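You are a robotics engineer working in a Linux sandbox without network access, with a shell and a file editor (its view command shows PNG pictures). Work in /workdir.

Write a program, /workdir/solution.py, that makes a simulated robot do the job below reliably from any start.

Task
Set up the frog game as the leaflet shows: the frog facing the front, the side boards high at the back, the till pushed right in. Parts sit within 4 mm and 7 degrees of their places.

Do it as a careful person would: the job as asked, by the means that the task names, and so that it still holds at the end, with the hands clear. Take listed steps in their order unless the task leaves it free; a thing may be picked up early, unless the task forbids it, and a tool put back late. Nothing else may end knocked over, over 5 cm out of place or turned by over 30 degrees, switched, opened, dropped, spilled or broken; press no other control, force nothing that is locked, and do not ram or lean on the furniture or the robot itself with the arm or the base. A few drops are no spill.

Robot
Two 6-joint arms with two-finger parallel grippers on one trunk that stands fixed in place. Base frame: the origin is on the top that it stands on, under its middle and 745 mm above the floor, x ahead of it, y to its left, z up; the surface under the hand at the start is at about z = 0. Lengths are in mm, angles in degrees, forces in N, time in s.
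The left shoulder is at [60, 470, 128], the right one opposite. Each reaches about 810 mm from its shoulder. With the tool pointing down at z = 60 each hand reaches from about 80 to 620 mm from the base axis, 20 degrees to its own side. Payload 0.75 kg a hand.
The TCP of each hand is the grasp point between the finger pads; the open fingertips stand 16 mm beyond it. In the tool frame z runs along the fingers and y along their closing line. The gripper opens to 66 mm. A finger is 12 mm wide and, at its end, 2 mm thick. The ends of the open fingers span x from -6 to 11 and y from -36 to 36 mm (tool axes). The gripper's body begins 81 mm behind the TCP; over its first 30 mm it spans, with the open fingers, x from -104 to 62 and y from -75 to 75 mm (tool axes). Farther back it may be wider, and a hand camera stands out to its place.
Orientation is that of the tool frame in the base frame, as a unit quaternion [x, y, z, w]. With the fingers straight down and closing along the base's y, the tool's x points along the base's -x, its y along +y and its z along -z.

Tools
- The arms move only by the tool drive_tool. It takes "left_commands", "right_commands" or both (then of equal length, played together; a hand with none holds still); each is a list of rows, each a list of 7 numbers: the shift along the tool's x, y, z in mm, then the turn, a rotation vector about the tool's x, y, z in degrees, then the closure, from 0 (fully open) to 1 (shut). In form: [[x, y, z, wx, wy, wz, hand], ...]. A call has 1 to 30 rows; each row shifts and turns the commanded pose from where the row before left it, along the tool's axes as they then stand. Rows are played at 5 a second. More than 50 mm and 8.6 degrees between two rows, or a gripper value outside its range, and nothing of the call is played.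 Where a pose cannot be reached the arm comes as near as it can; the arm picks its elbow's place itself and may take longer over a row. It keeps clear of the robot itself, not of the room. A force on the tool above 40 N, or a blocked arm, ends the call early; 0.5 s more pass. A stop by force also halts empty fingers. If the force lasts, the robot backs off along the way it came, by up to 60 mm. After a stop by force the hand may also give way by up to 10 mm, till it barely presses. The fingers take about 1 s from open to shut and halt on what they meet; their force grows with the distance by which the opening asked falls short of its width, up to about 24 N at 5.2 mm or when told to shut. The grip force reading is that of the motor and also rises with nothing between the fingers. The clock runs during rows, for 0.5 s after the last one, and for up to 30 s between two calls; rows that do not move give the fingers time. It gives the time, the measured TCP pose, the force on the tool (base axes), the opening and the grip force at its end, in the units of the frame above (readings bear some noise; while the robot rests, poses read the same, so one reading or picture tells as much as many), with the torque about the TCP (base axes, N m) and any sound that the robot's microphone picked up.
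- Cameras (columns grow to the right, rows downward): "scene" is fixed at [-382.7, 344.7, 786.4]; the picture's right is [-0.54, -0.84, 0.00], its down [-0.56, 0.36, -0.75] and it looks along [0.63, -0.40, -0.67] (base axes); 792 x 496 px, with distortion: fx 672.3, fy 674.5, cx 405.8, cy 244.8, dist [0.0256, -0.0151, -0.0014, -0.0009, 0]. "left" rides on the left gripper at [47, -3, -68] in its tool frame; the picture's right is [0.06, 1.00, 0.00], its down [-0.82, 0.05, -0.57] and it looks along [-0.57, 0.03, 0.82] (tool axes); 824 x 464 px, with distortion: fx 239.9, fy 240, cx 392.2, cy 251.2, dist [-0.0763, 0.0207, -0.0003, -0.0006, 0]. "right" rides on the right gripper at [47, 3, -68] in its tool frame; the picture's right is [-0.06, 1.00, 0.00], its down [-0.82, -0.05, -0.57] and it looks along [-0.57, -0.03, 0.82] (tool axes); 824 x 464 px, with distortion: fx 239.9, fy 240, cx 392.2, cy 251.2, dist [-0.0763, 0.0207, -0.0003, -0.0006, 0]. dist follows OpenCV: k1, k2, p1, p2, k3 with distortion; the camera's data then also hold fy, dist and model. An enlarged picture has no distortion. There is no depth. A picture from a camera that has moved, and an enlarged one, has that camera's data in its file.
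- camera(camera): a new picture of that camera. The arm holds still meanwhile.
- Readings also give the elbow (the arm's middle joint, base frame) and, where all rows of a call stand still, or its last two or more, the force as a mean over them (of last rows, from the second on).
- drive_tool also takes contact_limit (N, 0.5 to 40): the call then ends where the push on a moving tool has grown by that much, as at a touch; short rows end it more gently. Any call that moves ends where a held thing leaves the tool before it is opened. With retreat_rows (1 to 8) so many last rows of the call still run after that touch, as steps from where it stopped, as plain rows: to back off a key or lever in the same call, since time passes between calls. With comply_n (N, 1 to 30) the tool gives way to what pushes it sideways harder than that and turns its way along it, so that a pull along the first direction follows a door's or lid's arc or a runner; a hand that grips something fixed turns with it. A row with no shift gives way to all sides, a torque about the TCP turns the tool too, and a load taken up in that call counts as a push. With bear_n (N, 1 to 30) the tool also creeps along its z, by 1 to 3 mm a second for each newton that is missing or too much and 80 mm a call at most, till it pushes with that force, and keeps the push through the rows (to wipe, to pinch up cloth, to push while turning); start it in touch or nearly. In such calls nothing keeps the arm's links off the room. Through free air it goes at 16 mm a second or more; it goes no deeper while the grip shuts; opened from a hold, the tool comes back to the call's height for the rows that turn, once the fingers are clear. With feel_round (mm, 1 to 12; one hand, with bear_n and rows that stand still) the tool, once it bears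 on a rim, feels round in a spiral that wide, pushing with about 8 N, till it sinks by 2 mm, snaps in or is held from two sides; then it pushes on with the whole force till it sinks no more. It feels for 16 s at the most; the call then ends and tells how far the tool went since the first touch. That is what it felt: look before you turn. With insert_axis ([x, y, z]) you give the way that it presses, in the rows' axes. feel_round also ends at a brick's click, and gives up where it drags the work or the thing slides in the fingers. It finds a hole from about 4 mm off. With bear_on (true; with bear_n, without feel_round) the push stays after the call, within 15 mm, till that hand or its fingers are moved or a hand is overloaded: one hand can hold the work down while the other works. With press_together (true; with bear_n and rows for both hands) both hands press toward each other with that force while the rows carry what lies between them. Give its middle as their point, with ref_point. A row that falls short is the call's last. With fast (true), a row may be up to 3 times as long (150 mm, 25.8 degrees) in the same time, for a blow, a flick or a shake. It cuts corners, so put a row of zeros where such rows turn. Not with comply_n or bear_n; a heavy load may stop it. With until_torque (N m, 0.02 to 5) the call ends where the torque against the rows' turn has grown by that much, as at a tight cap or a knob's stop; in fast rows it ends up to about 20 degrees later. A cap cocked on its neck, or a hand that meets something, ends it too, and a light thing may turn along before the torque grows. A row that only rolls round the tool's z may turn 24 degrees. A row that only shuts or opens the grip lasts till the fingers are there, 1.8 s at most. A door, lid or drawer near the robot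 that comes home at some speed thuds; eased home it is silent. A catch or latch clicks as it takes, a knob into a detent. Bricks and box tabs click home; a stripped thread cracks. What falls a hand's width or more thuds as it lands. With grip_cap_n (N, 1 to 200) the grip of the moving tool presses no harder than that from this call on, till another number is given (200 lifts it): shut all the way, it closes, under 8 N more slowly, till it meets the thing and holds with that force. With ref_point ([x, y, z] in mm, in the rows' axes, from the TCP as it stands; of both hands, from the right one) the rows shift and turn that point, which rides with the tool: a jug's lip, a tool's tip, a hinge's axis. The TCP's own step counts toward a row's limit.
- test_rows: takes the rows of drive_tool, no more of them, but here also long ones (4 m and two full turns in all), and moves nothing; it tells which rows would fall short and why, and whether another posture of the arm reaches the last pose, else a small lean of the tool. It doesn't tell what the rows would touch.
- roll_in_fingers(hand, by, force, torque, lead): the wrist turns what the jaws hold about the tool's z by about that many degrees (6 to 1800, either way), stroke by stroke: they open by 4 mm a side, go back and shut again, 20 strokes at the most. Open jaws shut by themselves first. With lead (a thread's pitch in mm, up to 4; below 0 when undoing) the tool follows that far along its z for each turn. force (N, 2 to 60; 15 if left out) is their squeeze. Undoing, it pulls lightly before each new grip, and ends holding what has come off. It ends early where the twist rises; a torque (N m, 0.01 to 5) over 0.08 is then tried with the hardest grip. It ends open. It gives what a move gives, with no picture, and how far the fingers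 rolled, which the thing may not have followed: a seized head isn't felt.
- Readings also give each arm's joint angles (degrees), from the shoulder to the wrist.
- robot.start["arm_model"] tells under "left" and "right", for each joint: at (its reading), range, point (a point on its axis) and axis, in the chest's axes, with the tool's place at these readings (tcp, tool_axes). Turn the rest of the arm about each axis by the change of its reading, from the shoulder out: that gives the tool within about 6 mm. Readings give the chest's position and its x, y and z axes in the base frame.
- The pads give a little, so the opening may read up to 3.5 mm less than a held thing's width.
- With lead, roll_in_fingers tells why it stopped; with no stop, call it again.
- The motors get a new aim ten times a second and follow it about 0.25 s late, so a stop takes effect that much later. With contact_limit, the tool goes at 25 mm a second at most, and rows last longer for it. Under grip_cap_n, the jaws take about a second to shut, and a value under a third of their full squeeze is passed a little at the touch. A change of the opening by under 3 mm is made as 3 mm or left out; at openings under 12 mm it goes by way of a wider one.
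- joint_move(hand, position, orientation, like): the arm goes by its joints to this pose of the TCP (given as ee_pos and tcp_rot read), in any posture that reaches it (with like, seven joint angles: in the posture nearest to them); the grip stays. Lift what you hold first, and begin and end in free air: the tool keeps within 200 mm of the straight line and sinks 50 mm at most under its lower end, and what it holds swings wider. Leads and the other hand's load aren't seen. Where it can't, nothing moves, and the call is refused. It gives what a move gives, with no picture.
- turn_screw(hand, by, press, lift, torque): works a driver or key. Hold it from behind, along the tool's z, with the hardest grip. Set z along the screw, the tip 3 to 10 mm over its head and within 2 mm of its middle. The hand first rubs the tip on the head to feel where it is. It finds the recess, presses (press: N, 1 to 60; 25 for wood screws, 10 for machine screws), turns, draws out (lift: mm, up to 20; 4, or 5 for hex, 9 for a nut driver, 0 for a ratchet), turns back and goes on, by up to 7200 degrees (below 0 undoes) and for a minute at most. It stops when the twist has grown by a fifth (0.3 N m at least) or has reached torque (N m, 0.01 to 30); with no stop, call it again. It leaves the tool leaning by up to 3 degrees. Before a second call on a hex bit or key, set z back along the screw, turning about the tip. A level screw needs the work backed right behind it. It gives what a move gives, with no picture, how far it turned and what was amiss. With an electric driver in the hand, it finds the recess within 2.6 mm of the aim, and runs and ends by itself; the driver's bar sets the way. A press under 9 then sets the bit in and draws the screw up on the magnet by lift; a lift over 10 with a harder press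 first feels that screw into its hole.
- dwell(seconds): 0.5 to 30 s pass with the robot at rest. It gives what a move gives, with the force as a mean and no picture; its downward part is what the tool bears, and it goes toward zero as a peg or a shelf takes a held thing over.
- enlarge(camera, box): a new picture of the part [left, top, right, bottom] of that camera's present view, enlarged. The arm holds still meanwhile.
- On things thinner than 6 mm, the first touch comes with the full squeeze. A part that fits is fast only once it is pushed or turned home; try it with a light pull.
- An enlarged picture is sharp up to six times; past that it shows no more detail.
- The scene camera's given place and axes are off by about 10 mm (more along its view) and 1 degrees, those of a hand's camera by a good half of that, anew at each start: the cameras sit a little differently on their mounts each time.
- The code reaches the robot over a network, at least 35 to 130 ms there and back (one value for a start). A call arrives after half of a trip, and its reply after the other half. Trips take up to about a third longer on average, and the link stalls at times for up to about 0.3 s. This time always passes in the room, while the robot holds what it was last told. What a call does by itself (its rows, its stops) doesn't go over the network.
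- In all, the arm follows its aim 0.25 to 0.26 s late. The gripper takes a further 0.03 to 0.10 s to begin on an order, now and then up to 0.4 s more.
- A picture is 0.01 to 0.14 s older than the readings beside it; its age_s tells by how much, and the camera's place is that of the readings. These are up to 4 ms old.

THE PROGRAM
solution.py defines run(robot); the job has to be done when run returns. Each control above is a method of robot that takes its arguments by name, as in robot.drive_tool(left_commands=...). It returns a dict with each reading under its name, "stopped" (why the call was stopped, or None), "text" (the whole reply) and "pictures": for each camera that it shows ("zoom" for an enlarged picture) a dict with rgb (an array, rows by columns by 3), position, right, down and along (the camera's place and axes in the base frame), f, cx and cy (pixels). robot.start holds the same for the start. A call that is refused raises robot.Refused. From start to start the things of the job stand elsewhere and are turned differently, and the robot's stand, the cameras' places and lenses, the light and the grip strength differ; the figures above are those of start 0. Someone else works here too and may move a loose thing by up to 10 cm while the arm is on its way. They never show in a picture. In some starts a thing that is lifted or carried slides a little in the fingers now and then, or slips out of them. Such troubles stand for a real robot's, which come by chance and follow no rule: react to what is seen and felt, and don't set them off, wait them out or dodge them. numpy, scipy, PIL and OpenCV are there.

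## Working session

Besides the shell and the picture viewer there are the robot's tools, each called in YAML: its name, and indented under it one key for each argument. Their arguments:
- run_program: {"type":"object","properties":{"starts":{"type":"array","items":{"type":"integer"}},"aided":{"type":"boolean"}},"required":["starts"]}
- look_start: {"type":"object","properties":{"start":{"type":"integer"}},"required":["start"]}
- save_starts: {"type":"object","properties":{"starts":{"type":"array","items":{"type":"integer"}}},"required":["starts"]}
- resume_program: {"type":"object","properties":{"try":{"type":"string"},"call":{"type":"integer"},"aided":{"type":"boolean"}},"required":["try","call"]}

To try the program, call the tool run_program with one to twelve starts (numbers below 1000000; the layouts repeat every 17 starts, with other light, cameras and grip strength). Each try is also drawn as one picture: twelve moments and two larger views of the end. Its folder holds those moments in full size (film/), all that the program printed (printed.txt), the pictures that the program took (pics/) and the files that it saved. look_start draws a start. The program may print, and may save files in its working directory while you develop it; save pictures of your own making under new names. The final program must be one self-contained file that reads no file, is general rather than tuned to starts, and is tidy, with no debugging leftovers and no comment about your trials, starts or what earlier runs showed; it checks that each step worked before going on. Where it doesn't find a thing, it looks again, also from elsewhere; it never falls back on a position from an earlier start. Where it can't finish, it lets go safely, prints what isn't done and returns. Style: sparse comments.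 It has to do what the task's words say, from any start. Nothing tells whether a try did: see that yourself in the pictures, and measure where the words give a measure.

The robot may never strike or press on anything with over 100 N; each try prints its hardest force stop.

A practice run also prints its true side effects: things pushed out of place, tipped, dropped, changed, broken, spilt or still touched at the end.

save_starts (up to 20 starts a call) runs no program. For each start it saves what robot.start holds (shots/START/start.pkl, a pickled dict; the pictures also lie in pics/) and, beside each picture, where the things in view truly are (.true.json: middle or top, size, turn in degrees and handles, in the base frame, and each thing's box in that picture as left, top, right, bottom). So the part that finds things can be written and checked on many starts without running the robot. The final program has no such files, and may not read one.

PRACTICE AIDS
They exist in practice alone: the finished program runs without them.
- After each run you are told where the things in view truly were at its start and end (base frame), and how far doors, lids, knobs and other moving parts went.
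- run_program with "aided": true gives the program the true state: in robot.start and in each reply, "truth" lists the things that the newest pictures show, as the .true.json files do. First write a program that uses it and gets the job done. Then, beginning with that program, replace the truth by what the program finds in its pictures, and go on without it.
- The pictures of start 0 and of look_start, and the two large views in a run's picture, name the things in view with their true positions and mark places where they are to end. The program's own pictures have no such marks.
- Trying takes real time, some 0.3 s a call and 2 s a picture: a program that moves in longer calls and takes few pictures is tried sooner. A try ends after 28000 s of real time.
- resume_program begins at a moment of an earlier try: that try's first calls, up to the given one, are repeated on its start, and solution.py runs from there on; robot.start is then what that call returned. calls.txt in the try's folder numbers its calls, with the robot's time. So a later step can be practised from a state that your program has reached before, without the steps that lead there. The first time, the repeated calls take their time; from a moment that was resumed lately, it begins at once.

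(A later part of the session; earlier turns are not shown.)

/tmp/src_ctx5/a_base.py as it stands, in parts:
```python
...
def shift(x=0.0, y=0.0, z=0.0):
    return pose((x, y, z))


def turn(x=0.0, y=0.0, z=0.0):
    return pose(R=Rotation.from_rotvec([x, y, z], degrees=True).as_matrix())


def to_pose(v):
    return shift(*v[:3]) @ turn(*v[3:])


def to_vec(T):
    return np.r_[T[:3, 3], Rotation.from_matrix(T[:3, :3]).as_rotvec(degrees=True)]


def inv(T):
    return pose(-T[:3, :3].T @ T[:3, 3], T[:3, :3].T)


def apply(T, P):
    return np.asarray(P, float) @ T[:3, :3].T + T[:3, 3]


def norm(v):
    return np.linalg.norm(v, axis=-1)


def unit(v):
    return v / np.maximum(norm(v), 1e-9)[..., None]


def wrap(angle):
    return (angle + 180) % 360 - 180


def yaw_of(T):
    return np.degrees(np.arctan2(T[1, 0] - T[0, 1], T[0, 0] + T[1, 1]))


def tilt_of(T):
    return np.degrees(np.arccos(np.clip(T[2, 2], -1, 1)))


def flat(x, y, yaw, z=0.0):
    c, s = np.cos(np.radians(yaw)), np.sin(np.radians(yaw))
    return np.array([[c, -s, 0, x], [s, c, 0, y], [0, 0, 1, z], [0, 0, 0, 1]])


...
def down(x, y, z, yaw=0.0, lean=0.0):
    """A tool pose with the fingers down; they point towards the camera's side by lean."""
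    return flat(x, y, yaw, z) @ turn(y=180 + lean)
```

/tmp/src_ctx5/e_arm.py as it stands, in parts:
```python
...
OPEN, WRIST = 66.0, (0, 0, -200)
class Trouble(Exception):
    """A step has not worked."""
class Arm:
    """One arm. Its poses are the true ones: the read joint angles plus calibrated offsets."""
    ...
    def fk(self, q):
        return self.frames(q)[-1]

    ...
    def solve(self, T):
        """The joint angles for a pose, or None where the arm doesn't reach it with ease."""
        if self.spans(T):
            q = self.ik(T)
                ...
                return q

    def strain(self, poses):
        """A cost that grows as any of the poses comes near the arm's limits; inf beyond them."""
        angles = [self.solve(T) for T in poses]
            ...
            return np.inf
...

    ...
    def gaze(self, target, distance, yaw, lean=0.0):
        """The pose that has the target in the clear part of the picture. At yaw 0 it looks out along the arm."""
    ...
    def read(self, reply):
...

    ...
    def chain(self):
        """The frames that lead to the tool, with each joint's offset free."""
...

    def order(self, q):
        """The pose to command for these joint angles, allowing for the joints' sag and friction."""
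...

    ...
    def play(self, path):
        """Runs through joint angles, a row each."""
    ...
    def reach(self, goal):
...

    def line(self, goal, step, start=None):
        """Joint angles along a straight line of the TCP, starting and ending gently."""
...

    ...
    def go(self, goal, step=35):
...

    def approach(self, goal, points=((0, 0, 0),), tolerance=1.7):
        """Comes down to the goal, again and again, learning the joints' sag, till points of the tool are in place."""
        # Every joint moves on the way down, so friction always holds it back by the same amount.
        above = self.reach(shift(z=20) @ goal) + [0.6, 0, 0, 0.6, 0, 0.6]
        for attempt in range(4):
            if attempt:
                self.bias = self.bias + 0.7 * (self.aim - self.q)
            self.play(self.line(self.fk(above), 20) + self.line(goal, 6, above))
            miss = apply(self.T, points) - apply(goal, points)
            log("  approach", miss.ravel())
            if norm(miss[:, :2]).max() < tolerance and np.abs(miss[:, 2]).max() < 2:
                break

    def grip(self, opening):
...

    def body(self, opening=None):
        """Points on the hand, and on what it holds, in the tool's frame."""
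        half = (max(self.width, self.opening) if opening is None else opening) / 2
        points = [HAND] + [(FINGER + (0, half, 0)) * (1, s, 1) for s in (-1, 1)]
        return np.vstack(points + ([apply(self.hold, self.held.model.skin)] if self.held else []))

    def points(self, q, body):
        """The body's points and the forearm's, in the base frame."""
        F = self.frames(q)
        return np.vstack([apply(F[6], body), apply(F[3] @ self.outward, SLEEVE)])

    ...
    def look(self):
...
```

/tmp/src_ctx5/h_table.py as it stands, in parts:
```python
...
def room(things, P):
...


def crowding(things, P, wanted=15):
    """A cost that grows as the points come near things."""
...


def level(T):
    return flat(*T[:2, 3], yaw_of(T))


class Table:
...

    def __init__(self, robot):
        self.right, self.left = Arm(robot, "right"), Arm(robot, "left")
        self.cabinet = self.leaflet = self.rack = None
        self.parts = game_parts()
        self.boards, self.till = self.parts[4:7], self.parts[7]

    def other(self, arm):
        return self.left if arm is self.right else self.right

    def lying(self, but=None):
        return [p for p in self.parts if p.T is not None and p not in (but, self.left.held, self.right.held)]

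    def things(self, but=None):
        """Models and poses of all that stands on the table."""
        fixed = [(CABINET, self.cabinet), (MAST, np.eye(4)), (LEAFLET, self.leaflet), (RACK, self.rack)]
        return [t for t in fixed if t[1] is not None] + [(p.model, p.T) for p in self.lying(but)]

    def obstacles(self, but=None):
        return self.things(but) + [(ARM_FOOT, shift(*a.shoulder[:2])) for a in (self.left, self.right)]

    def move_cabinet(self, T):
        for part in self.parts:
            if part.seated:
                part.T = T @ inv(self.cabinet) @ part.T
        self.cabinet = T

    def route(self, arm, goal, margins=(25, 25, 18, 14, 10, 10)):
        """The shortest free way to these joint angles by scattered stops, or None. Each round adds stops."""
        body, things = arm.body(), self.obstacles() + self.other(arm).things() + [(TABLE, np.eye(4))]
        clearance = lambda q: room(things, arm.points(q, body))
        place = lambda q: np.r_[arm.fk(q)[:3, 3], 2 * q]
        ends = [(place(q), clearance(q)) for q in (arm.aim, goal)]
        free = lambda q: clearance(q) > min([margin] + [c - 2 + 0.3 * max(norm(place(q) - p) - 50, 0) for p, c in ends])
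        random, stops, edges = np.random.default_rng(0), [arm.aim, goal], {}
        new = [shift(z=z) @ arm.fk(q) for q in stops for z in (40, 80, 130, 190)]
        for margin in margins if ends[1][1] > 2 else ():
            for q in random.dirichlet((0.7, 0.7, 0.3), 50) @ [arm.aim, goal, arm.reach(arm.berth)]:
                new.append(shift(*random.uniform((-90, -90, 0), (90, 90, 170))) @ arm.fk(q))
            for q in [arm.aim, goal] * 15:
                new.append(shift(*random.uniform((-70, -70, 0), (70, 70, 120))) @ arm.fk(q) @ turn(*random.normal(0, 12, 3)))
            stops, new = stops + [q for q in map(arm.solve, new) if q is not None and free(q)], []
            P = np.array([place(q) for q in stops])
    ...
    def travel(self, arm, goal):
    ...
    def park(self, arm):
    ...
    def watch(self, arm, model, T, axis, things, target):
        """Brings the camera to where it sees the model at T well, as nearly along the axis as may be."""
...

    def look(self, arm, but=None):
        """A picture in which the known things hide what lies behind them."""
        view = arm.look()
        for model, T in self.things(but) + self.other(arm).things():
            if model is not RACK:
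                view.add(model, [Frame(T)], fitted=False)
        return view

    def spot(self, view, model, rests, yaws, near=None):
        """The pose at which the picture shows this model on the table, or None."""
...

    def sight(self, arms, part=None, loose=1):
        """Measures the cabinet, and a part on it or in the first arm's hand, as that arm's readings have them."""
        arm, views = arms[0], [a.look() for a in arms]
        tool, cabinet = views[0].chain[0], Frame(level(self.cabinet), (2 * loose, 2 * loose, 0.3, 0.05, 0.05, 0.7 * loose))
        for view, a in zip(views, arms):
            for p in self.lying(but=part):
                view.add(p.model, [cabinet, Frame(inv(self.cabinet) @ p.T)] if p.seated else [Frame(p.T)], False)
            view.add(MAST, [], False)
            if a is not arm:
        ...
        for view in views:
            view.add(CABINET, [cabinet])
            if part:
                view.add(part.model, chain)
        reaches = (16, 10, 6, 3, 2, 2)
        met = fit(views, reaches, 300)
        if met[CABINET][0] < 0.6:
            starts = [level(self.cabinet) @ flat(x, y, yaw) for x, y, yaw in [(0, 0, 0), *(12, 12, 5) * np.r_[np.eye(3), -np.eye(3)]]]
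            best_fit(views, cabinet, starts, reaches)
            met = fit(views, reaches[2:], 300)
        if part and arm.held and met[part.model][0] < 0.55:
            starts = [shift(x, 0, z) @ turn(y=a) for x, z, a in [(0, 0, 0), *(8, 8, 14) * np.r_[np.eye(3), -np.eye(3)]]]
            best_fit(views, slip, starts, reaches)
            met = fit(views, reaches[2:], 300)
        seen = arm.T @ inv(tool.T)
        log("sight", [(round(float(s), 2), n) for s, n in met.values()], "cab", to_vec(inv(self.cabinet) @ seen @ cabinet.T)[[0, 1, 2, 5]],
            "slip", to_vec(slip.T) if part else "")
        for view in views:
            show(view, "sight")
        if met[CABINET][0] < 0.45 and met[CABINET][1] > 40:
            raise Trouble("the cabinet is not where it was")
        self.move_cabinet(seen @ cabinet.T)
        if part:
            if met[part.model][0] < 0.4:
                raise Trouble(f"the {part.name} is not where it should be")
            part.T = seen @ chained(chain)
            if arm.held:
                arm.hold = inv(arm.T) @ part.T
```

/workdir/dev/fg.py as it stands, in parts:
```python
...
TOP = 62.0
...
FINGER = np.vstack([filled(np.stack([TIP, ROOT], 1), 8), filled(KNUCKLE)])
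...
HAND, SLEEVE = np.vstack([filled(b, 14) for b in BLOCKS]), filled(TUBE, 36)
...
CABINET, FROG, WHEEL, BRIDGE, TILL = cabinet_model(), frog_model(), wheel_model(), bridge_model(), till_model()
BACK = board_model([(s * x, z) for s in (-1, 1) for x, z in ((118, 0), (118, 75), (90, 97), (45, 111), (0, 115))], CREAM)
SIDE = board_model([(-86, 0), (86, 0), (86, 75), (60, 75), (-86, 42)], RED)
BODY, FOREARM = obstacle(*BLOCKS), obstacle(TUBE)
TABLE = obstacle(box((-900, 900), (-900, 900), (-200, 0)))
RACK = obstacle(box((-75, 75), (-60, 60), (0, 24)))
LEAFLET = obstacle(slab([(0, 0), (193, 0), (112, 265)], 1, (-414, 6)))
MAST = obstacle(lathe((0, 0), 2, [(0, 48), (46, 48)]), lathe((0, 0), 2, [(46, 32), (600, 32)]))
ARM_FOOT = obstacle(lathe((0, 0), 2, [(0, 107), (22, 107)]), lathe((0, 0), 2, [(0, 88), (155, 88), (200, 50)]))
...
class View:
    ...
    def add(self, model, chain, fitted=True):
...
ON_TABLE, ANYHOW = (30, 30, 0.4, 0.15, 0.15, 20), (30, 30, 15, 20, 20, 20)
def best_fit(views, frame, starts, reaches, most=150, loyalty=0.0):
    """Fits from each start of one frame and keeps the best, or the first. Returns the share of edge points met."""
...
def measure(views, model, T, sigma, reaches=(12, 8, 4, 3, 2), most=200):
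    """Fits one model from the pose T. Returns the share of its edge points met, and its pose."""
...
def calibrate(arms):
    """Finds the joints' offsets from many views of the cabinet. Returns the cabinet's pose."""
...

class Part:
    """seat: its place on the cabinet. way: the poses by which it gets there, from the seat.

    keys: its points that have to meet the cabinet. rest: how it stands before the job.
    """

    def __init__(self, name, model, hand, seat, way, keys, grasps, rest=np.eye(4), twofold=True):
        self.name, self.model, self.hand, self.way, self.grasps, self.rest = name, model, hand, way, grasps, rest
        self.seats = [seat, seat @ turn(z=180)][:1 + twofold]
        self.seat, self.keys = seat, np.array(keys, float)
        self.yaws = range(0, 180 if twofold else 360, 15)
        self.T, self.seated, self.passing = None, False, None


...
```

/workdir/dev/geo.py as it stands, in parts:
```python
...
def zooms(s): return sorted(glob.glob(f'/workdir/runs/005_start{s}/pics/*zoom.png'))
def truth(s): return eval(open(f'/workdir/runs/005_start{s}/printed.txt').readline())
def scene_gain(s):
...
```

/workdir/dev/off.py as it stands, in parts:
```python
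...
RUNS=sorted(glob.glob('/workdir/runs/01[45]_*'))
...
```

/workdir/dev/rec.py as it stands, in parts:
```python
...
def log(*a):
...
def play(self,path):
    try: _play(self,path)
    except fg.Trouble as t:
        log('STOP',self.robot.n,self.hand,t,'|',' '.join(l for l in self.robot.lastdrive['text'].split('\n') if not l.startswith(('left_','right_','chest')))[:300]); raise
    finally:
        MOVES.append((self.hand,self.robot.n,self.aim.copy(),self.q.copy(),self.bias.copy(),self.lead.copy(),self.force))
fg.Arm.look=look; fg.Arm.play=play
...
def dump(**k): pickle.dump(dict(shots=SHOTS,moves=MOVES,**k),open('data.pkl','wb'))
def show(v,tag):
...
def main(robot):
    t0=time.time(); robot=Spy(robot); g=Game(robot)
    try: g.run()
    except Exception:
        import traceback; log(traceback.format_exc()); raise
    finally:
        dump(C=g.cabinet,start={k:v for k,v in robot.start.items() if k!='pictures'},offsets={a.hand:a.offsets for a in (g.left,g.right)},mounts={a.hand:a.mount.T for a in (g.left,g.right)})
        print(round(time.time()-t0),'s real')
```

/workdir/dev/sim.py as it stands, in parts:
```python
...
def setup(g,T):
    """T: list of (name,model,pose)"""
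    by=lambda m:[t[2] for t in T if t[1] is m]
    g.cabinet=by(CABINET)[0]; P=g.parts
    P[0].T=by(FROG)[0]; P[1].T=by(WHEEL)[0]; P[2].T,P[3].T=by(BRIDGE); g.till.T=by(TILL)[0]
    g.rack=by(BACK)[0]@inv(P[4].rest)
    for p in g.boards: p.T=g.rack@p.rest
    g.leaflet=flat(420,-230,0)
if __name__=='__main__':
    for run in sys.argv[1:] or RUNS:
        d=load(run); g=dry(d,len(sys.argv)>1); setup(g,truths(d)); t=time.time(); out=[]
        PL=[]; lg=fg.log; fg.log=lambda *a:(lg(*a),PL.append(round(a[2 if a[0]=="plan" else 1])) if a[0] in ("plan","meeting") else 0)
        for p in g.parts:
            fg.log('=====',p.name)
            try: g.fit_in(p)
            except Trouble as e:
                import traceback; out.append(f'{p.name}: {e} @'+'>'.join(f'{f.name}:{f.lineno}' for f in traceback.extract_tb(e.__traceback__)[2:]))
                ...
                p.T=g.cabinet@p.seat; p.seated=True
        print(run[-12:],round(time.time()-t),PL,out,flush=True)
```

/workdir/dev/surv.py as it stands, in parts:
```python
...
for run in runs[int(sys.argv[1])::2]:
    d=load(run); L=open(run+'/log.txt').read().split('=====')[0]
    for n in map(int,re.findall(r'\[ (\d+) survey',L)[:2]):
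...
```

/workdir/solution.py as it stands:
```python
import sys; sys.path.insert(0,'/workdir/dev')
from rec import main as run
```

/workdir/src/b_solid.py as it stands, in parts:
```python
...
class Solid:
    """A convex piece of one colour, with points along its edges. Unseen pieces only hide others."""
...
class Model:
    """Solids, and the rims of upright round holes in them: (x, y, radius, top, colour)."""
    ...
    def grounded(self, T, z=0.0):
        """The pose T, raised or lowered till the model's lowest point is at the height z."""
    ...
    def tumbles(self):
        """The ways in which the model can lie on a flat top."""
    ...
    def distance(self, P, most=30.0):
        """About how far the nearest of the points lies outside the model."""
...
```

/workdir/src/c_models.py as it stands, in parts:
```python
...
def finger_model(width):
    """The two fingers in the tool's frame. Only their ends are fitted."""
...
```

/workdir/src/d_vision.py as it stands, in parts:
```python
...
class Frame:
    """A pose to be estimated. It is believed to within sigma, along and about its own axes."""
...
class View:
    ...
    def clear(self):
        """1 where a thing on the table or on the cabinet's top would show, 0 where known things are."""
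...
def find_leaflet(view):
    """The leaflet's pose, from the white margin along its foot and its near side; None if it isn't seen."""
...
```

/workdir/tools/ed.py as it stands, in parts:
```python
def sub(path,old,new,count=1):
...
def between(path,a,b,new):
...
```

```bash
cd /workdir; cat > src/g_parts.py <<'E'
# ---------------------------------------------------------------- the parts, their grasps and their ways in

LEANS, ALL_ROUND = range(-40, 41, 10), range(-170, 181, 10)
ALONG, ACROSS = (90, -90), (0, 180)


class Grasp:
    """A tool pose in a part's frame, the width that the jaws meet there, and how little it is liked."""

    def __init__(self, T, width, opening, cost):
        self.T, self.width, self.opening, self.cost = T, width, opening, cost


def grasps(model, site, depth, yaws, width, opening, cost=0.0, leans=LEANS):
    """Grasps down the site's z axis, with the pads on the site and the fingertips depth beyond it."""
    found, fingers = [], finger_model(width + 4)
    for yaw, lean in product(yaws, leans):
        T = site @ down(0, 0, 0, yaw, lean) @ shift(-3, 0, depth - 16 - 0.07 * min(abs(lean), 40))
        P = apply(inv(T), model.skin)
        if BODY.distance(P) > 6 and fingers.distance(P) > 0:
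            found.append(Grasp(T, width, opening, cost + 0.3 * abs(lean)))
    return found


def above(tool, height):
    """The tool pose drawn back, as nearly upwards as the plane of its pads allows."""
    up = (0, 0, 1) - 0.02 * tool[:3, 2]
    return shift(*height * unit(up - (up @ tool[:3, 1]) * tool[:3, 1])) @ tool


class Part:
    """seat: its place on the cabinet. way: the poses by which it gets there, from the seat.

    keys: its points that have to meet the cabinet. rest: how it stands before the job.
    passing: the grasps for moving it elsewhere first. views: pictures of it, where it lies askew.
    """

    def __init__(self, name, model, hand, seat, way, keys, grasps, rest=np.eye(4), twofold=True):
        self.name, self.model, self.hand, self.way, self.rest = name, model, hand, way, rest
        self.grasps = self.passing = grasps
        self.seats = [seat, seat @ turn(z=180)][:1 + twofold]
        self.seat, self.keys, self.play = seat, np.array(keys, float), 3.2
        self.yaws, self.tumbles = range(0, 180 if twofold else 360, 15), model.tumbles()
        self.T, self.views = None, []
        self.lost, self.racked, self.seated = True, False, False

    def note(self, T, views=()):
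        self.T, self.views, self.lost = T, list(views), False


def board(name, model, hand, seat, slot, grasps, passing):
    """One end goes in first and is brought up to the end of its slot; then the other end fits."""
    end = model.bounds[1, 0]
    tilted = lambda x, z: shift(end + x, 0, z) @ turn(y=np.degrees(6 / end)) @ shift(-end)
    way = [tilted(-3, 38), tilted(-3, 25), tilted(2.5, 25), shift(1, 0, 22), shift(z=-2)]
    part = Part(name, model, hand, seat, way, [(-end, 0, 0), (end, 0, 0)], grasps, shift(0, slot, 9), model is BACK)
    part.passing, part.play, part.racked = passing, 6.5, True
    part.tumbles = [model.grounded(turn(x=lean)) for lean in range(-90, 91, 18)]
    return part


def side_board(side, x, slot):
    faces = grasps(SIDE, shift(8, 0, 49), 14, ACROSS, 6, 26)
    faces += grasps(SIDE, shift(-36, 0, 40), 13, [180], 6, 26, leans=(30, 35, 40))
    passing = grasps(SIDE, shift(64, 0, 61), 14, [0], 6, 26, leans=(15, 20))
    for (along, width), face in product(((-22, 56), (-50, 50)), (90, -90)):
        edges = shift(along, 0, width / 2) @ turn(y=-6.4) @ turn(x=face)
        passing += grasps(SIDE, edges, 4, ACROSS, width, 66, 20 - 0.5 * along, (-20, 0, 20))
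    return board(f"{side} side board", SIDE, side, flat(x, 0, 90, TOP), slot, faces, passing)


def bridge(side, x):
    choice = grasps(BRIDGE, shift(z=37), 19, ACROSS, 18, 40)
    choice += grasps(BRIDGE, shift(z=19), 6, ALONG, 45, 62, 20, range(-110, 111, 10))
    for leg in (-21, 21):
        choice += grasps(BRIDGE, shift(leg, 0, 16), 8, ACROSS, 18, 36, 25, ALL_ROUND)
    return Part(f"{side} bridge", BRIDGE, "right", shift(x, -60, TOP), lowered(17, 4.5, -2), ends(29), choice)


def ends(x):
    return [(-x, 0, 0), (x, 0, 0)]


def lowered(*heights):
    return [shift(z=z) for z in heights]


def game_parts():
    """The parts in the leaflet's order."""
    frog = Part("frog", FROG, "right", shift(0, 35, TOP), lowered(17, 4.5, -2), ends(20),
                grasps(FROG, shift(z=7), 4, ALONG, 54, 66, 0, ALL_ROUND)
                + grasps(FROG, shift(z=7), 4, ACROSS, 56, 66, 25, ALL_ROUND), twofold=False)
    wheel = Part("paddle wheel", WHEEL, "right", shift(0, -60, TOP + 24), lowered(27, 15, 6, -2), ends(21),
                 grasps(WHEEL, shift(), 9, ALONG, 58, 66, 0, range(-70, 71, 10))
                 + grasps(WHEEL, shift(), 12, ACROSS, 29, 48, 15, range(-70, 71, 10)), shift(z=14.5))
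    tops = [g for x, z in ((0, 101), (30, 98), (-30, 98), (55, 94), (-55, 94))
            for g in grasps(BACK, shift(x, 0, z), 14, ACROSS, 6, 26, 0.25 * abs(x))]
    back = board("back board", BACK, "left", shift(0, 100.2, TOP), -42, tops, [])
    walls = grasps(TILL, shift(20, -4, 30), 12, ACROSS, 8, 28) + grasps(TILL, shift(48, 18, 27), 12, ALONG, 4, 24, 10)
    till = Part("till", TILL, "right", shift(0, -110, 9), [shift(0, y, z) for y, z in ((-93, 4.5), (-72, 4.5), (-31, 2))],
                [(-50, 84, 0), (50, 84, 0)], walls, twofold=False)
    till.passing = walls + grasps(TILL, shift(-20, -4, 30), 12, ACROSS, 8, 28) + grasps(TILL, shift(-48, 30, 27), 12, ALONG, 4, 24, 10)
    return [frog, wheel, bridge("left", -85), bridge("right", 85), back,
            side_board("right", 131.1, 0), side_board("left", -131.1, 42), till]


E
cat > /tmp/e.py <<'E'
from ed import *
between('h_table.py','    def __init__(self, robot):','    def move_cabinet','''    def __init__(self, robot):
        self.right, self.left = self.arms = Arm(robot, "right"), Arm(robot, "left")
        self.cabinet = self.leaflet = self.rack = None
        self.parts, self.astray, self.random = game_parts(), False, np.random.default_rng(0)
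        self.boards, self.till = self.parts[4:7], self.parts[7]

    def other(self, arm):
        return self.left if arm is self.right else self.right

    def lying(self, but=None):
        return [p for p in self.parts if not p.lost and p not in (but, self.left.held, self.right.held)]

    def things(self, but=None):
        """Models and poses of all that stands on the table."""
        fixed = [(CABINET, self.cabinet), (MAST, np.eye(4)), (LEAFLET, self.leaflet), (RACK, self.rack)]
        return [t for t in fixed if t[1] is not None] + [(p.model, p.T) for p in self.lying(but)]

    def obstacles(self, but=None):
        return self.things(but) + [(ARM_FOOT, shift(*a.shoulder[:2])) for a in self.arms]

''')
sub('h_table.py','random, stops, edges = np.random.default_rng(0), [arm.aim, goal], {}','random, stops, edges = self.random, [arm.aim, goal], {}')
between('h_table.py','    def look(self, arm, but=None):','    def sight','''    def look(self, arm, things):
        """A picture in which these things hide what lies behind them."""
        view = arm.look()
        for model, T in things + self.other(arm).things():
            if model is not RACK:
                view.add(model, [Frame(T)], fitted=False)
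        return view

    def views_of(self, target, things):
        """Pictures of a place from two sides, by a free hand."""
        arm = min(self.arms, key=lambda a: 1e3 * bool(a.held) - a.side * target[1])
        self.park(self.other(arm))
        arm.opening, views = 40, []
        for yaw in wrap(self.random.uniform(-60, 60) + np.array([-50, 50, 130, -130])):
            q = arm.solve(arm.gaze(np.r_[target, 40], 290, yaw, -8))
            path = q is not None and len(views) < 2 and self.route(arm, q)
            if path:
                arm.play(path)
                views.append(self.look(arm, things))
        return views

    def supported(self, model):
        """A test of whether the model can lie at a pose, on the table or on the cabinet."""
        def test(T):
            x, y, _ = middle = apply(T, model.middle)
            over = (np.abs(apply(inv(self.cabinet), middle)[:2]) < (142, 112)).all()
            return -50 < x < 600 and abs(y) < 600 and over == (apply(T, model.points)[:, 2].min() > TOP / 2)
        return test

    def survey(self, wanted):
        """Looks over the table on the right for the leaflet and for parts that stand upright."""
        arm = self.right
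        arm.opening = 40
        for target, yaw in (((330, -280), 140), ((310, -340), 30), ((170, -290), 40), ((390, -240), 60)):
            missing = [p for p in wanted if p.lost]
            if not missing and self.leaflet is not None:
                return
            self.travel(arm, arm.gaze(np.r_[target, 0], 300, yaw, 10))
            view = self.look(arm, self.things())
            if self.leaflet is None:
                self.leaflet = find_leaflet(view)
                if self.leaflet is not None:
                    view.add(LEAFLET, [Frame(self.leaflet)], fitted=False)
            for part in missing:
                log(" ", part.name)
                T = spot([view], part.model, [part.rest], part.yaws, self.supported(part.model), ON_TABLE)
                if T is not None:
                    part.note(T)
                    view.add(part.model, [Frame(T)], fitted=False)
            show(view, "survey")

    def find_rack(self):
        """Finds the boards that still stand in their rack."""
        arm, boards = self.left, [p for p in self.boards if p.racked]
        model = Model([Solid(apply(p.rest, p.model.points), p.model.solid_colours[0]) for p in boards[::-1]])
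        arm.opening = 40
        self.park(self.right)
        for target, yaw in (((290, 240), -50), ((290, 260), 130), ((400, 280), -40), ((180, 250), -20), ((300, 380), 90)):
            self.travel(arm, arm.gaze(np.r_[target, 40], 320, yaw, 0))
            view = self.look(arm, [t for t in self.things() if not any(t[1] is p.T for p in boards)])
            T = spot([view], model, [np.eye(4)], range(0, 360, 10), self.supported(model), ON_TABLE)
            if T is not None:
                show(view.add(model, [Frame(T)]), "rack")
                self.rack = T
                for part in boards:
                    part.note(T @ part.rest)
                return

    def find(self, part):
        """Looks for a part, however it lies: first where it was last, then all over the table."""
        if part.racked:
            self.find_rack()
        places = [(300, -280), (230, 0), (300, 280), (430, 0), (120, -250), (120, 250), (300, -470), (300, 470)]
        if part.T is not None:
            last = apply(part.T, part.model.middle)[:2]
            places = [last, last] + sorted(places, key=lambda p: norm(p - last))
        rests = [shift(z=z) @ T for z in (0, TOP + 3) for T in part.tumbles]
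        for place in places if part.lost else ():
            views = self.views_of(place, self.things())
            T = spot(views, part.model, rests, part.yaws, self.supported(part.model), ANYHOW)
            for view in views:
                show(view if T is None else view.add(part.model, [Frame(T)]), "find")
                T is None or view.things.pop()
            if T is not None:
                alike = [T @ turn(x=a) for a in range(0, 360, 90 if part.model is WHEEL else 360)]
                return part.note(min(alike, key=tilt_of), views)
        if part.lost:
            raise Trouble(f"the {part.name} was not found")

    def find_cabinet_again(self):
        for _ in range(3):
            views = self.views_of(self.cabinet[:2, 3], [(MAST, np.eye(4))])
            T = spot(views, CABINET, [np.eye(4)], yaw_of(self.cabinet) + np.arange(-60, 61, 10), lambda T: True, ON_TABLE)
            if T is not None:
                self.astray = False
                return self.move_cabinet(level(T))
        self.astray = False

    def refit(self, arm, part):
        """Measures a lying part anew from where the arm stands."""
        view = self.look(arm, self.things(but=part))
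        for earlier in part.views:
            earlier.chain[0].sigma = np.repeat((2, 0.4), 3)
        met, T = measure(part.views + [view], part.model, part.T, ANYHOW if part.views else ON_TABLE, (14, 8, 4, 3, 2), 300)
        if part.views:
            met = min(met, measure([view], part.model, T, ON_TABLE, (2,))[0] + 0.1)
        log("refit", part.name, met, to_vec(inv(part.T) @ T))
        show(view.add(part.model, [Frame(T)]), "refit")
        view.things.pop()
        if met < 0.45:
            part.lost = True
            raise Trouble(f"the {part.name} is not where it was")
        part.note(arm.T @ inv(view.chain[0].T) @ T, part.views and part.views[-3:] + [view])

''')
sub('h_table.py','''            best_fit(views, cabinet, starts, reaches)''','''            best_fit(views, cabinet, starts, reaches, loyalty=0.12)''')
sub('h_table.py','''            best_fit(views, slip, starts, reaches)''','''            best_fit(views, slip, starts, reaches, loyalty=0.03)''')
sub('h_table.py','''            raise Trouble("the cabinet is not where it was")''','''            self.astray = True
            raise Trouble("the cabinet is not where it was")''')
sub('h_table.py','''                raise Trouble(f"the {part.name} is not where it should be")''','''                part.lost = not arm.held
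                raise Trouble(f"the {part.name} is not where it should be")''')
E
PYTHONPATH=tools python /tmp/e.py
cat > src/i_game.py <<'E'
# ---------------------------------------------------------------- handling the parts

class Hands(Table):
    """Picks parts up, passes them on, and puts them in their seats."""

    def taking_cost(self, arm, part, grasp, things):
        tool = part.T @ grasp.T
        cost = grasp.cost + arm.strain([tool, above(tool, 70)]) if tool[2, 2] < -0.2 else np.inf
        if cost < np.inf:
            hand = arm.hand_points(grasp.opening)
            tips = hand[:, 2] > 0
            cost += crowding(things + [(TABLE, np.eye(4))], apply(tool, hand[~tips]))
            cost += crowding(things, apply(tool, hand[tips]), 7)
        return cost

    def seating(self, arm, part, tool, opening):
        """The cost of seating the part with the tool at this pose in its frame, and the better seat."""
        hand, things, options = arm.hand_points(opening), self.obstacles(part), []
        for seat in part.seats:
            first, last = (self.cabinet @ seat @ part.way[k] @ tool for k in (0, -1))
            cost = arm.strain([shift(z=30) @ first, first, last])
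            if cost < np.inf:
                P = np.vstack([apply(T, hand[hand[:, 2] < 0]) for T in (first, last)])
                cost += crowding(things, P) if room(things, P) > 1 else np.inf
            options.append((cost, seat))
        return min(options, key=lambda o: o[0])

    def choose(self, part, arms, things, direct=True, indirect=True):
        """The best arm and grasp: one that leads straight to the seat, or else one for moving the part."""
        options = []
        for arm in arms:
            for grasp in part.grasps if direct else ():
                cost = self.taking_cost(arm, part, grasp, things) + 40 * (arm.hand != part.hand)
                if cost < np.inf:
                    options.append((cost + self.seating(arm, part, grasp.T, grasp.opening)[0], arm, grasp))
            for grasp in part.passing if indirect else ():
                askew = 0 if part in self.boards else 180 - tilt_of(grasp.T)
                options.append((self.taking_cost(arm, part, grasp, things) + 110 + 0.6 * askew, arm, grasp))
        cost, arm, grasp = min(options, key=lambda o: o[0], default=(np.inf, None, None))
        if cost == np.inf:
            raise Trouble(f"there is no grasp for the {part.name}")
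        log("plan", part.name, cost, arm.hand, grasp.T[:3, 3], to_vec(inv(turn(y=180)) @ grasp.T)[3:], grasp.width)
        return arm, grasp

    def close_on(self, arm, part, grasp):
        """Shuts the fingers on the part, which they centre and square."""
        off = to_vec(inv(arm.T) @ part.T @ grasp.T)
        arm.grasp = grasp
        arm.grip(0)
        log("grasp off", off, "width", arm.width)
        if not arm.holds():
            part.lost = not self.other(arm).held
            raise Trouble(f"the {part.name} was not gripped")
        arm.held, arm.hold = part, to_pose(off * [1, 0, 1, 0, 1, 0]) @ inv(grasp.T)
        part.racked, part.views = False, []

    def let_go(self, arm):
        part, arm.held = arm.held, None
        part.T = arm.T @ arm.hold
        arm.grip(min(arm.grasp.opening, arm.grasp.width + 12))
        arm.rise(40)
        arm.bias = np.zeros(6)

    def pick(self, part, direct=True):
        """Lifts the part and returns the arm that has it."""
        grasp = None
        try:
            for _ in range(4):
                before = part.T
                arm, grasp = self.choose(part, self.arms, self.obstacles(part), direct)
                self.park(self.other(arm))
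                arm.opening = grasp.opening
                self.travel(arm, above(part.T @ grasp.T, 65))
                self.refit(arm, part)
                if norm(to_vec(inv(before) @ part.T)) < 8:
                    break
            arm.approach(above(part.T @ grasp.T, 35))
            self.refit(arm, part)
            arm.go(part.T @ grasp.T, 8)
            self.close_on(arm, part, grasp)
        except Trouble:
            for other in set(part.grasps + part.passing) if grasp else ():
                other.cost += 25 * np.exp(-(norm(to_vec(inv(grasp.T) @ other.T)) / 20) ** 2)
            raise
        arm.rise(50)
        return arm

    def set_down(self, arm, things=()):
        """Puts the held part on a free patch of the table, as nearly upright as may be; a board as nearly flat."""
        part, things, body = arm.held, self.obstacles() + list(things), arm.body()
        now, hand = arm.T @ arm.hold, arm.hand_points(arm.grasp.opening)
        T = turn(x=90) if part in self.boards else np.eye(4)
        axis = unit(np.cross((T @ inv(arm.hold))[:3, 2], (0, 0, -1)))
        for tilt in range(0, 180, 3):
            tool = part.model.grounded(turn(*tilt * axis) @ T) @ inv(arm.hold)
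            if apply(tool, hand[hand[:, 2] < 0])[:, 2].min() > 6 and tool[2, 2] < -0.6:
                break
        options = []
        for x, y, yaw in product(range(200, 440, 30), range(190, 460, 30), range(-180, 180, 45)):
            goal = flat(x, y * arm.side, yaw_of(now) + yaw) @ tool
            options.append((0.1 * norm(goal[:2, 3] - now[:2, 3]) + 0.2 * abs(yaw), goal))
        goal = cheapest(options, lambda G: arm.strain([G, shift(z=70) @ G]), lambda G: crowding(things, apply(G, body), 40))
        if goal is None:
            raise Trouble(f"there is no room for the {part.name}")
        log("set down", part.name, tilt, goal[:3, 3])
        self.travel(arm, shift(z=45) @ goal)
        arm.go(shift(z=-2) @ goal, 8)
        self.let_go(arm)
        part.T, part.lost = flat(*(goal @ arm.hold)[:2, 3], yaw_of(goal @ arm.hold)) @ part.rest, tilt > 0

    def hand_over(self, giver):
        """Passes a board to the other hand, clear of the table's things, and returns that arm."""
        part, taker, things = giver.held, self.other(giver), self.obstacles()
        direct = taker.hand == part.hand
        in_hand = [(model, inv(giver.T @ giver.hold) @ T) for model, T in giver.things()[:3]]
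        choice = [g for g in (part.grasps if direct else part.passing) if g.width < 10
                  and (not direct or self.seating(taker, part, g.T, g.opening)[0] < np.inf)]
        grasp = min(choice, key=lambda g: g.cost + crowding(in_hand, apply(g.T, taker.hand_points(g.opening)), 25))
        holds = ((giver, inv(giver.hold), giver.body()), (taker, grasp.T, taker.hand_points(grasp.opening)))
        options = [(0.1 * z + 0.03 * abs(y) + 0.03 * abs(abs(yaw) - 90) + 0.7 * abs(roll), flat(x, y, yaw, z) @ turn(x=roll))
                   for x, y, z, yaw, roll in product((170, 210, 250, 290), (-40, 0, 40), (135, 160, 185, 210),
                                                     range(-170, 180, 20), range(-45, 46, 15))]
        T = cheapest(options, lambda T: sum(a.strain([T @ G, above(T @ G, 70)]) for a, G, _ in holds),
                     lambda T: sum(crowding(things, apply(T @ G, P), 35) for _, G, P in holds))
        if T is None:
            raise Trouble(f"the hands cannot meet to pass the {part.name}")
        log("meeting", T[:3, 3], yaw_of(T), tilt_of(T))
        at_meeting = giver.things(giver.solve(T @ inv(giver.hold)))
        self.watch(taker, part.model, T, T[:3, 1], things + at_meeting + giver.things(), apply(T, (0, 0, 30)))
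        self.travel(giver, T @ inv(giver.hold))
        self.sight([giver, taker], part)
        giver.go(T @ inv(giver.hold), 15)
        self.sight([giver, taker], part)
        _, grasp = self.choose(part, [taker], things + giver.things()[:3], direct, not direct)
        taker.opening = grasp.opening
        self.travel(taker, above(part.T @ grasp.T, 60))
        taker.approach(above(part.T @ grasp.T, 35))
        taker.go(part.T @ grasp.T, 8)
        self.close_on(taker, part, grasp)
        self.let_go(giver)
        self.park(giver)
        return taker

    def off_course(self, part, step=np.eye(4)):
        """How far the part's keys are from where this step of its way wants them, in the seat's axes."""
        return apply(inv(self.cabinet @ part.seat) @ part.T, part.keys) - apply(step, part.keys)

    def sits(self, part, slack=0.0):
        misses = [apply(inv(self.cabinet) @ part.T, part.keys) - apply(seat, part.keys) for seat in part.seats]
        log("sits", part.name, min(misses, key=lambda m: norm(m).max()).ravel())
        return norm(np.array(misses)).max(1).min() < part.play + slack

    def insert(self, arms, part):
        """Lines the held part up and takes it along its way. Where it doesn't get in, it comes back out."""
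        arm, done = arms[0], False
        tool = lambda step: self.cabinet @ part.seat @ step @ inv(arm.hold)
        for _ in range(3):
            arm.approach(tool(part.way[0]), apply(arm.hold, part.keys), 1.0)
            self.sight(arms, part)
            miss = self.off_course(part, part.way[0])
            log("lined up", miss.ravel())
            if norm(miss[:, :2]).max() < 1.3 and np.abs(miss[:, 2]).max() < 3:
                break
        outside = arm.fk(arm.aim)
        try:
            for step in part.way[1:]:
                arm.go(tool(step), 5)
                self.sight(arms, part)
                log("step", self.off_course(part, step).ravel(), arm.force)
                if norm(self.off_course(part, step)).max() > 4.5:
                    break
            else:
                done = True
        finally:
            if not done and arm.holds():
                arm.go(outside, 8)
        return done

    def place(self, arm, part):
        arms, T = [arm, self.other(arm)], self.cabinet @ part.seat @ part.way[0]
        tool = T @ inv(arm.hold)
        things = [t for G in (tool, shift(z=30) @ tool, self.cabinet @ part.seat @ part.way[-1] @ inv(arm.hold))
                  for t in arm.things(arm.reach(G))]
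        if abs(arm.T[1, 3]) < 150:
            self.travel(arm, shift(z=30) @ tool)
        target = apply(T, (part.keys.mean(0) + part.model.skin.mean(0)) / 2)
        self.watch(arms[1], part.model, T, tool[:3, 1], self.obstacles() + things + arm.things(), target)
        self.travel(arm, shift(z=30) @ tool)
        self.sight(arms, part)
        if not any(self.insert(arms, part) for _ in range(4)):
            raise Trouble(f"the {part.name} does not go in")
        self.let_go(arm)
        if part is self.till:
            self.push_home(arms)
        else:
            self.sight(arms, part)

    def in_bay(self):
        miss = self.off_course(self.till)
        return not self.till.lost and miss[:, 1].min() > -76 and np.abs(miss[:, [0, 2]]).max() < 12

    def push_home(self, arms):
        """Pushes at the till's front with the shut fingers till it meets the cabinet."""
        arm, till = arms[0], self.till
        arm.opening, seat, options = 0, self.cabinet @ till.seat, []
        hand, things = arm.hand_points(0), self.obstacles(till) + arms[1].things()
        for yaw, lean in product((0, 90, 180, -90), range(-20, 21, 10)):
            tool = down(26, 0, 20, yaw, lean) @ shift(-3, 0, -16)
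            P = apply(tool, hand)
            tool = shift(y=-8 - P[P[:, 2] < 42, 1].max()) @ tool
            ends = [seat @ shift(y=y) @ tool for y in (self.off_course(till)[:, 1].min() - 14, 0)]
            cost = arm.strain([shift(z=z) @ G for G in ends for z in (0, 60)])
            options.append((cost + crowding(things, np.vstack([apply(G, hand) for G in ends]), 25), tool))
        tool = min(options, key=lambda o: o[0])[1]
        at = lambda y, z=0: self.cabinet @ till.seat @ shift(0, y, z) @ tool
        for beyond in (3, 6, 10):
            out = self.off_course(till)[:, 1].min() - 12
            arm.opening = 0
            self.travel(arm, at(out, 50))
            arm.go(at(out), 10)
            arm.go(at(beyond), 4)
            short = (inv(self.cabinet) @ (arm.T - at(0)))[1, 3]
            log("pushed", to_vec(inv(at(0)) @ arm.T), arm.force, short)
            arm.go(at(min(short, 0) - 15), 8)
            arm.rise(50)
            till.T = self.cabinet @ till.seat @ shift(y=min(short, 0))
            arm.grip(40)
            self.sight(arms, till)
            if self.off_course(till)[:, 1].min() > -1.5:
                return


# ---------------------------------------------------------------- the job

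POST, PIVOT = np.array([131.1, -84.5, TOP + 22]), np.array([-54.0, 35.0])
UP = np.array([0, 0, 1])


class Game(Hands):
    def turned(self, angle):
        """The cabinet as it stands after a pull at its front right post has turned it by the angle."""
        return self.cabinet @ shift(*PIVOT) @ turn(z=angle) @ shift(*-PIVOT)

    def watch_cabinet(self, arm, things):
        self.watch(arm, CABINET, self.cabinet, UP, self.obstacles() + things, apply(self.cabinet, TOP * UP))

    def turn_cabinet(self, wanted):
        """Turns the cabinet by its front right post till wanted(), the angle still to go, is used up."""
        arm, options = self.right, []
        for grasp in grasps(CABINET, shift(*POST), 10, ALONG, 15, 32, leans=range(-30, 31, 10)):
            ends = [T @ grasp.T for T in (self.cabinet, self.turned(wanted()))]
            cost = grasp.cost + arm.strain([shift(z=z) @ G for G in ends for z in (0, 70)])
            options.append((cost + crowding(self.obstacles(), apply(ends[0], HAND), 25), grasp))
        grasp = arm.grasp = min(options, key=lambda o: o[0])[1]
        self.park(self.left)
        arm.opening = grasp.opening
        self.travel(arm, shift(z=70) @ self.cabinet @ grasp.T)
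        self.watch_cabinet(self.left, [t for a in (0, wanted()) for t in arm.things(arm.reach(self.turned(a) @ grasp.T))]
                           + arm.things())
        self.sight(self.arms)
        arm.approach(shift(z=40) @ self.cabinet @ grasp.T)
        arm.go(self.cabinet @ grasp.T, 8)
        arm.grip(0)
        log("post", arm.width, wanted())
        if not arm.holds():
            raise Trouble("the cabinet's post was not gripped")
        lever = POST[:2] - PIVOT
        for _ in range(14):
            angle = np.clip(wanted(), -7, 7)
            if abs(angle) < 1:
                break
            goal, before = self.turned(angle) @ grasp.T, arm.T[:3, 3]
            goal[:3, 3] += arm.fk(arm.aim)[:3, 3] - (self.cabinet @ grasp.T)[:3, 3]
            arm.go(goal, 6)
            dx, dy, _ = (arm.T[:3, 3] - before) @ self.cabinet[:3, :3]
            self.move_cabinet(self.turned(np.degrees((lever[0] * dy - lever[1] * dx) / (lever @ lever))))
            self.sight(self.arms, loose=3)
            log("turned", angle, self.cabinet[:2, 3], yaw_of(self.cabinet), arm.force, arm.T[:3, 3] - arm.fk(arm.aim)[:3, 3])
        arm.go(arm.T, 6)
        arm.grip(grasp.opening)
        arm.rise(70)
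        self.sight(self.arms, loose=3)

    def clear_lane(self):
        """The robot's own mast may stand where the till has to start from; then the cabinet is turned away."""
        till = self.till
        lane = np.vstack([apply(till.seat @ step, TILL.skin) for step in till.way])

        def wanted(gap=12):
            return next((a for a in range(45) if MAST.distance(apply(self.turned(a), lane)) > gap), 45)

        if wanted(8) > 0:
            swept = [(CABINET, self.turned(a)) for a in np.linspace(0, wanted() + 3, 5)]
            if room(swept, apply(till.T, TILL.skin)) < 30:
                self.set_down(self.pick(till, direct=False), swept)
            self.turn_cabinet(wanted)

    def turn_back(self, start):
        """Brings the cabinet back near to where it stood, as far as the mast lets it."""
        knob = apply(self.till.seat, TILL.skin)

        def wanted(distance=36, angle=20):
            near = lambda T: norm(T[:2, 3] - start[:2, 3]) < distance and abs(yaw_of(inv(start) @ T)) < angle
            stop = lambda T: near(T) or MAST.distance(apply(T, knob)) < 8
            return next((a for a in range(0, -45, -1) if stop(self.turned(a))), 0)

        if wanted(43, 25) < 0:
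            self.turn_cabinet(wanted)

    def fit_in(self, part):
        """Takes the part one stage on, from wherever it is."""
        arm = next((a for a in self.arms if a.held), None)
        if arm is None:
            if part.lost:
                self.find(part)
                part.seated = self.sits(part)
            if part is self.till and self.in_bay():
                self.park(self.left)
                self.watch(self.left, TILL, part.T, UP, self.obstacles() + self.right.things(), part.T[:3, 3])
                self.push_home(self.arms)
                part.seated = self.sits(part)
                return
            if part.seated:
                return
            if part is self.till:
                self.clear_lane()
            arm = self.pick(part)
        cost, part.seat = self.seating(arm, part, inv(arm.hold), arm.grasp.opening)
        if cost < np.inf:
            self.place(arm, part)
            part.seated = self.sits(part)
            part.lost = not (part.seated or part is self.till)
        elif part in self.boards and part.passing:
            self.hand_over(arm)
        else:
            self.set_down(arm)

    def recover(self):
        """Takes stock after a trouble and gets the hands clear. Small parts are put down for a new grasp."""
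        for arm in self.arms:
            arm.read(arm.robot.dwell(seconds=1))
            if arm.held and not arm.holds():
                part, arm.held = arm.held, None
                part.T = arm.T @ arm.hold
                part.lost = not (part is self.till and self.in_bay())
        for arm in self.arms:
            close = arm.opening == 0 or room(self.things(), apply(arm.T, arm.body())) < 40
            if not arm.held:
                arm.grip(min(arm.width + 14, OPEN))
            if close:
                arm.rise(70)
        for arm in self.arms:
            if not arm.held:
                self.park(arm)
        if self.astray:
            self.find_cabinet_again()
        for arm in self.arms:
            if arm.held and arm.held not in self.boards:
                self.set_down(arm)

    def attempt(self, step, *args):
        """Runs a step. Tells whether it went without trouble."""
        try:
            step(*args)
            return True
        except Trouble as trouble:
            print(str(trouble)[:150])
            log("TROUBLE", trouble)
        for _ in range(3):
            try:
                self.recover()
                break
            except Trouble as trouble:
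                log("TROUBLE2", trouble)
        return False

    def inspect(self):
        """Looks at the game from both sides and notes which parts have left their places."""
        for arm in self.arms:
            self.park(arm)
        for arm in self.arms:
            self.watch_cabinet(arm, self.other(arm).things())
        for part in self.parts:
            if part.seated and part is not self.till:
                try:
                    self.sight(self.arms, part)
                    part.lost = not self.sits(part, 2.5)
                except Trouble:
                    part.lost = True
                part.seated = not part.lost

    def free_hands(self):
        for arm in self.arms:
            if arm.held:
                self.set_down(arm)

    def assemble(self):
        start = self.cabinet = calibrate(self.arms)
        self.attempt(self.survey, self.parts[:4] + [self.till])
        self.attempt(self.find_rack)
        for _ in range(3):
            for part in self.parts:
                failures = 0
                for _ in range(10):
                    if not part.seated and failures < 5:
                        log("=====", part.name)
                        failures += not self.attempt(self.fit_in, part)
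                any(self.attempt(self.free_hands) for _ in range(3))
            any(self.attempt(self.turn_back, start) for _ in range(2))
            log("===== inspect")
            self.attempt(self.inspect)
            if all(part.seated for part in self.parts):
                break
        log("cabinet moved", to_vec(inv(start) @ self.cabinet))


def run(robot):
    game = Game(robot)
    try:
        game.assemble()
    except Trouble as trouble:
        print(trouble)
    for arm in game.arms:
        game.attempt(game.park, arm)
    missing = [part.name for part in game.parts if not part.seated]
    print("Not in place: " + ", ".join(missing) if missing else "The frog game is set up.")
    return game
E
cat > /tmp/e.py <<'E'
from ed import *
between('e_arm.py','    def body(self, opening=None):','    def points(','''    def rise(self, height):
        """Draws the tool back upwards, as far as it reaches."""
        goals = [above(self.fk(self.aim), h) for h in (height, 0.7 * height, 0.4 * height)]
        self.go(next((T for T in goals if self.solve(T) is not None), goals[0]), 15)

    def hand_points(self, opening):
        return np.vstack([HAND] + [(FINGER + (0, opening / 2, 0)) * (1, s, 1) for s in (-1, 1)])

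    def body(self):
        """Points on the hand, and on what it holds, in the tool's frame."""
        points = self.hand_points(max(self.width, self.opening))
        return np.vstack([points, apply(self.hold, self.held.model.skin)]) if self.held else points

''')
sub('e_arm.py','above = self.reach(shift(z=20)','high = self.reach(shift(z=20)')
sub('e_arm.py','self.line(self.fk(above), 20) + self.line(goal, 6, above)','self.line(self.fk(high), 20) + self.line(goal, 6, high)')
s=open('src/g_parts.py').read(); i=s.index('def above('); j=s.index('class Part:'); blk=s[i:j]; open('src/g_parts.py','w').write(s[:i]+s[j:])
sub('a_base.py','''    return flat(x, y, yaw, z) @ turn(y=180 + lean)


''','''    return flat(x, y, yaw, z) @ turn(y=180 + lean)


'''+blk)
sub('h_table.py','def level(T):','''def cheapest(options, *extras):
    """Of (cost, choice) pairs the choice that costs least once the extra costs are added, or None."""
    least, best = np.inf, None
    for cost, choice in sorted(options, key=lambda o: o[0]):
        for extra in extras:
            cost += extra(choice) if cost < least else 0
        if cost < least:
            least, best = cost, choice
    return best


def level(T):''')
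sub('h_table.py','''        if part and arm.held and met''','''        if part and arm.held and met''')
E
PYTHONPATH=tools python /tmp/e.py; echo >> src/h_table.py; ./build.sh
cd dev; python - <<'E'
s=open('sim.py').read()
s=s.replace("    g.leaflet=flat(420,-230,0)","    g.leaflet=flat(420,-230,0)\n    for p in P: p.lost=False")
s=s.replace("PL.append(round(a[2 if a[0]==\"plan\" else 1])) if a[0] in (\"plan\",\"meeting\") else 0","PL.append(f'{a[2]:.0f}{a[3][0]}{a[6]}') if a[0]=='plan' else PL.append(a[0]) if a[0] in ('meeting','set down','post') else 0")
s=s.replace("            try: g.fit_in(p)\n","            try:\n                for _ in range(5):\n                    if not p.seated: g.fit_in(p)\n                assert p.seated\n                if p is g.till: g.turn_back(c0); g.inspect(); PL.append(to_vec(inv(c0)@g.cabinet).round())\n")
s=s.replace("t=time.time(); out=[]","t=time.time(); out=[]; c0=g.cabinet").replace("PL,out,flush","*PL,out,flush").replace("for run in sys.argv[1:] or RUNS:","for run in ([a for a in sys.argv[1:] if len(a)>2] or RUNS[int(sys.argv[1])::2]):").replace("len(sys.argv)>1","len(sys.argv[1])>2")
open('sim.py','w').write(s)
s=open('rec.py').read()
s=s.replace("g=Game(robot)\n    try: g.run()","G=[]; init=fg.Game.__init__; fg.Game.__init__=lambda s,r:(G.append(s),init(s,r))[1]\n    try: fg.run(robot)").replace("    finally:\n        dump(","    finally:\n        g=G[0]; dump(")
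open('rec.py','w').write(s)
E
(python sim.py 0 > /tmp/s0 2>&1 & python sim.py 1 > /tmp/s1 2>&1; wait); cat /tmp/s0 /tmp/s1 | cut -c1-400
```

```text
s/014_start1 35 1r54 7r58 4r18 28r18 5l6 129l6 meeting 13r6 1l6 post 21r8 [ 7. 14.  0. -0.  0. 14.] []
015_start126 33 22r54 7r58 4r18 1r18 8l6 129l6 meeting 13r6 1l6 post 32r8 [ 7. 15.  0. -0.  0. 15.] []
015_start162 56 1r54 7r58 6r18 1r18 8l6 129l6 meeting 13r6 1l6 110r8 set down post 23r8 [ 8. 17. -0. -0.  0. 17.] []
015_start180 57 6r54 9r58 1r18 1r18 7l6 129l6 meeting 13r6 1l6 110r8 set down post 22r8 [ 8. 16. -0.  0. -0. 16.] []
015_start216 57 1r54 6r58 3r18 8r18 4l6 129l6 meeting 13r6 1l6 110r8 set down post 21r8 [ 8. 17.  0.  0.  0. 17.] []
/015_start54 44 7r54 7r58 4r18 0r18 11l6 129l6 meeting 14r6 1l6 post 21r8 post [ 9. 21. -0.  0.  0. 20.] []
/015_start90 33 2r54 6r58 1r18 10r18 7l6 129l6 meeting 13r6 1l6 post 110r8 set down 23r8 [ 7. 14. -0.  0.  0. 14.] []
015_start108 35 2r54 10r58 7r18 1r18 5l6 129l6 meeting 13r6 1l6 110r8 set down post 22r8 [ 9. 23.  0.  0.  0. 22.] []
015_start144 55 446r54 7r58 3r18 1r18 11l6 129l6 meeting 13r6 1l6 111r8 set down post 23r8 [ 6. 13. -0. -0.  0. 13.] []
/015_start17 41 10r54 7r58 4r18 1r18 5l6 129l6 meeting 13r6 1l6 post 21r8 [ 9. 21. -0.  0. -0. 20.] []
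015_start198 44 598r54 7r58 1r18 97r18 8l6 129l6 meeting 13r6 1l6 post 21r8 [ 3.  5.  0. -0. -0.  5.] []
/015_start36 42 4r54 12r58 1r18 1r18 6l6 129l6 meeting 13r6 1l6 post 29r8 [ 4.  8.  0. -0.  0.  8.] []
/015_start72 58 7r54 7r58 1r18 1r18 8l6 129l6 meeting 13r6 1l6 111r8 set down post 23r8 [ 9. 21.  0. -0. -0. 21.] []
```

```bash
cd /workdir
cat > dev/summ.py <<'E'
"""summary of a run: python summ.py 023"""
import sys,glob,re,pickle,numpy as np
sys.path.insert(0,'/workdir/dev')
for run in sorted(glob.glob(f'/workdir/runs/{sys.argv[1]}_*'),key=lambda r:int(r.split('start')[1])):
    L=open(run+'/log.txt').read(); out=[]; cur='';n=''
    for l in L.split('\n'):
        if l.startswith('====='): cur=l[6:]
        elif l.startswith('   ['): n=l.split()[1]
        elif l.startswith(('TROUBLE','FORCED')): out.append(f'\n    {cur}@{n}: '+re.sub(r'stopped in row|; the comm.*|\(the read.*|the |arm was stopped:|\((left|right) hand\)','',l)[:100])
        elif l.startswith('set down') and 'till' not in l: out.append('\n    '+l)
        elif l.startswith(('Traceback','cabinet moved')): out.append(' | '+l[:60])
    P=open(run+'/printed.txt').read().strip().split('\n')
    print(run.split('start')[1],f'(L{int(run.split("start")[1])%17})',[l for l in P if l.startswith(('Not in','The frog game'))],re.findall(r'\] t ([\d.]+)',L)[-1:],*out)
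E
cat solution.py
```

```text
import sys; sys.path.insert(0,'/workdir/dev')
from rec import main as run
```

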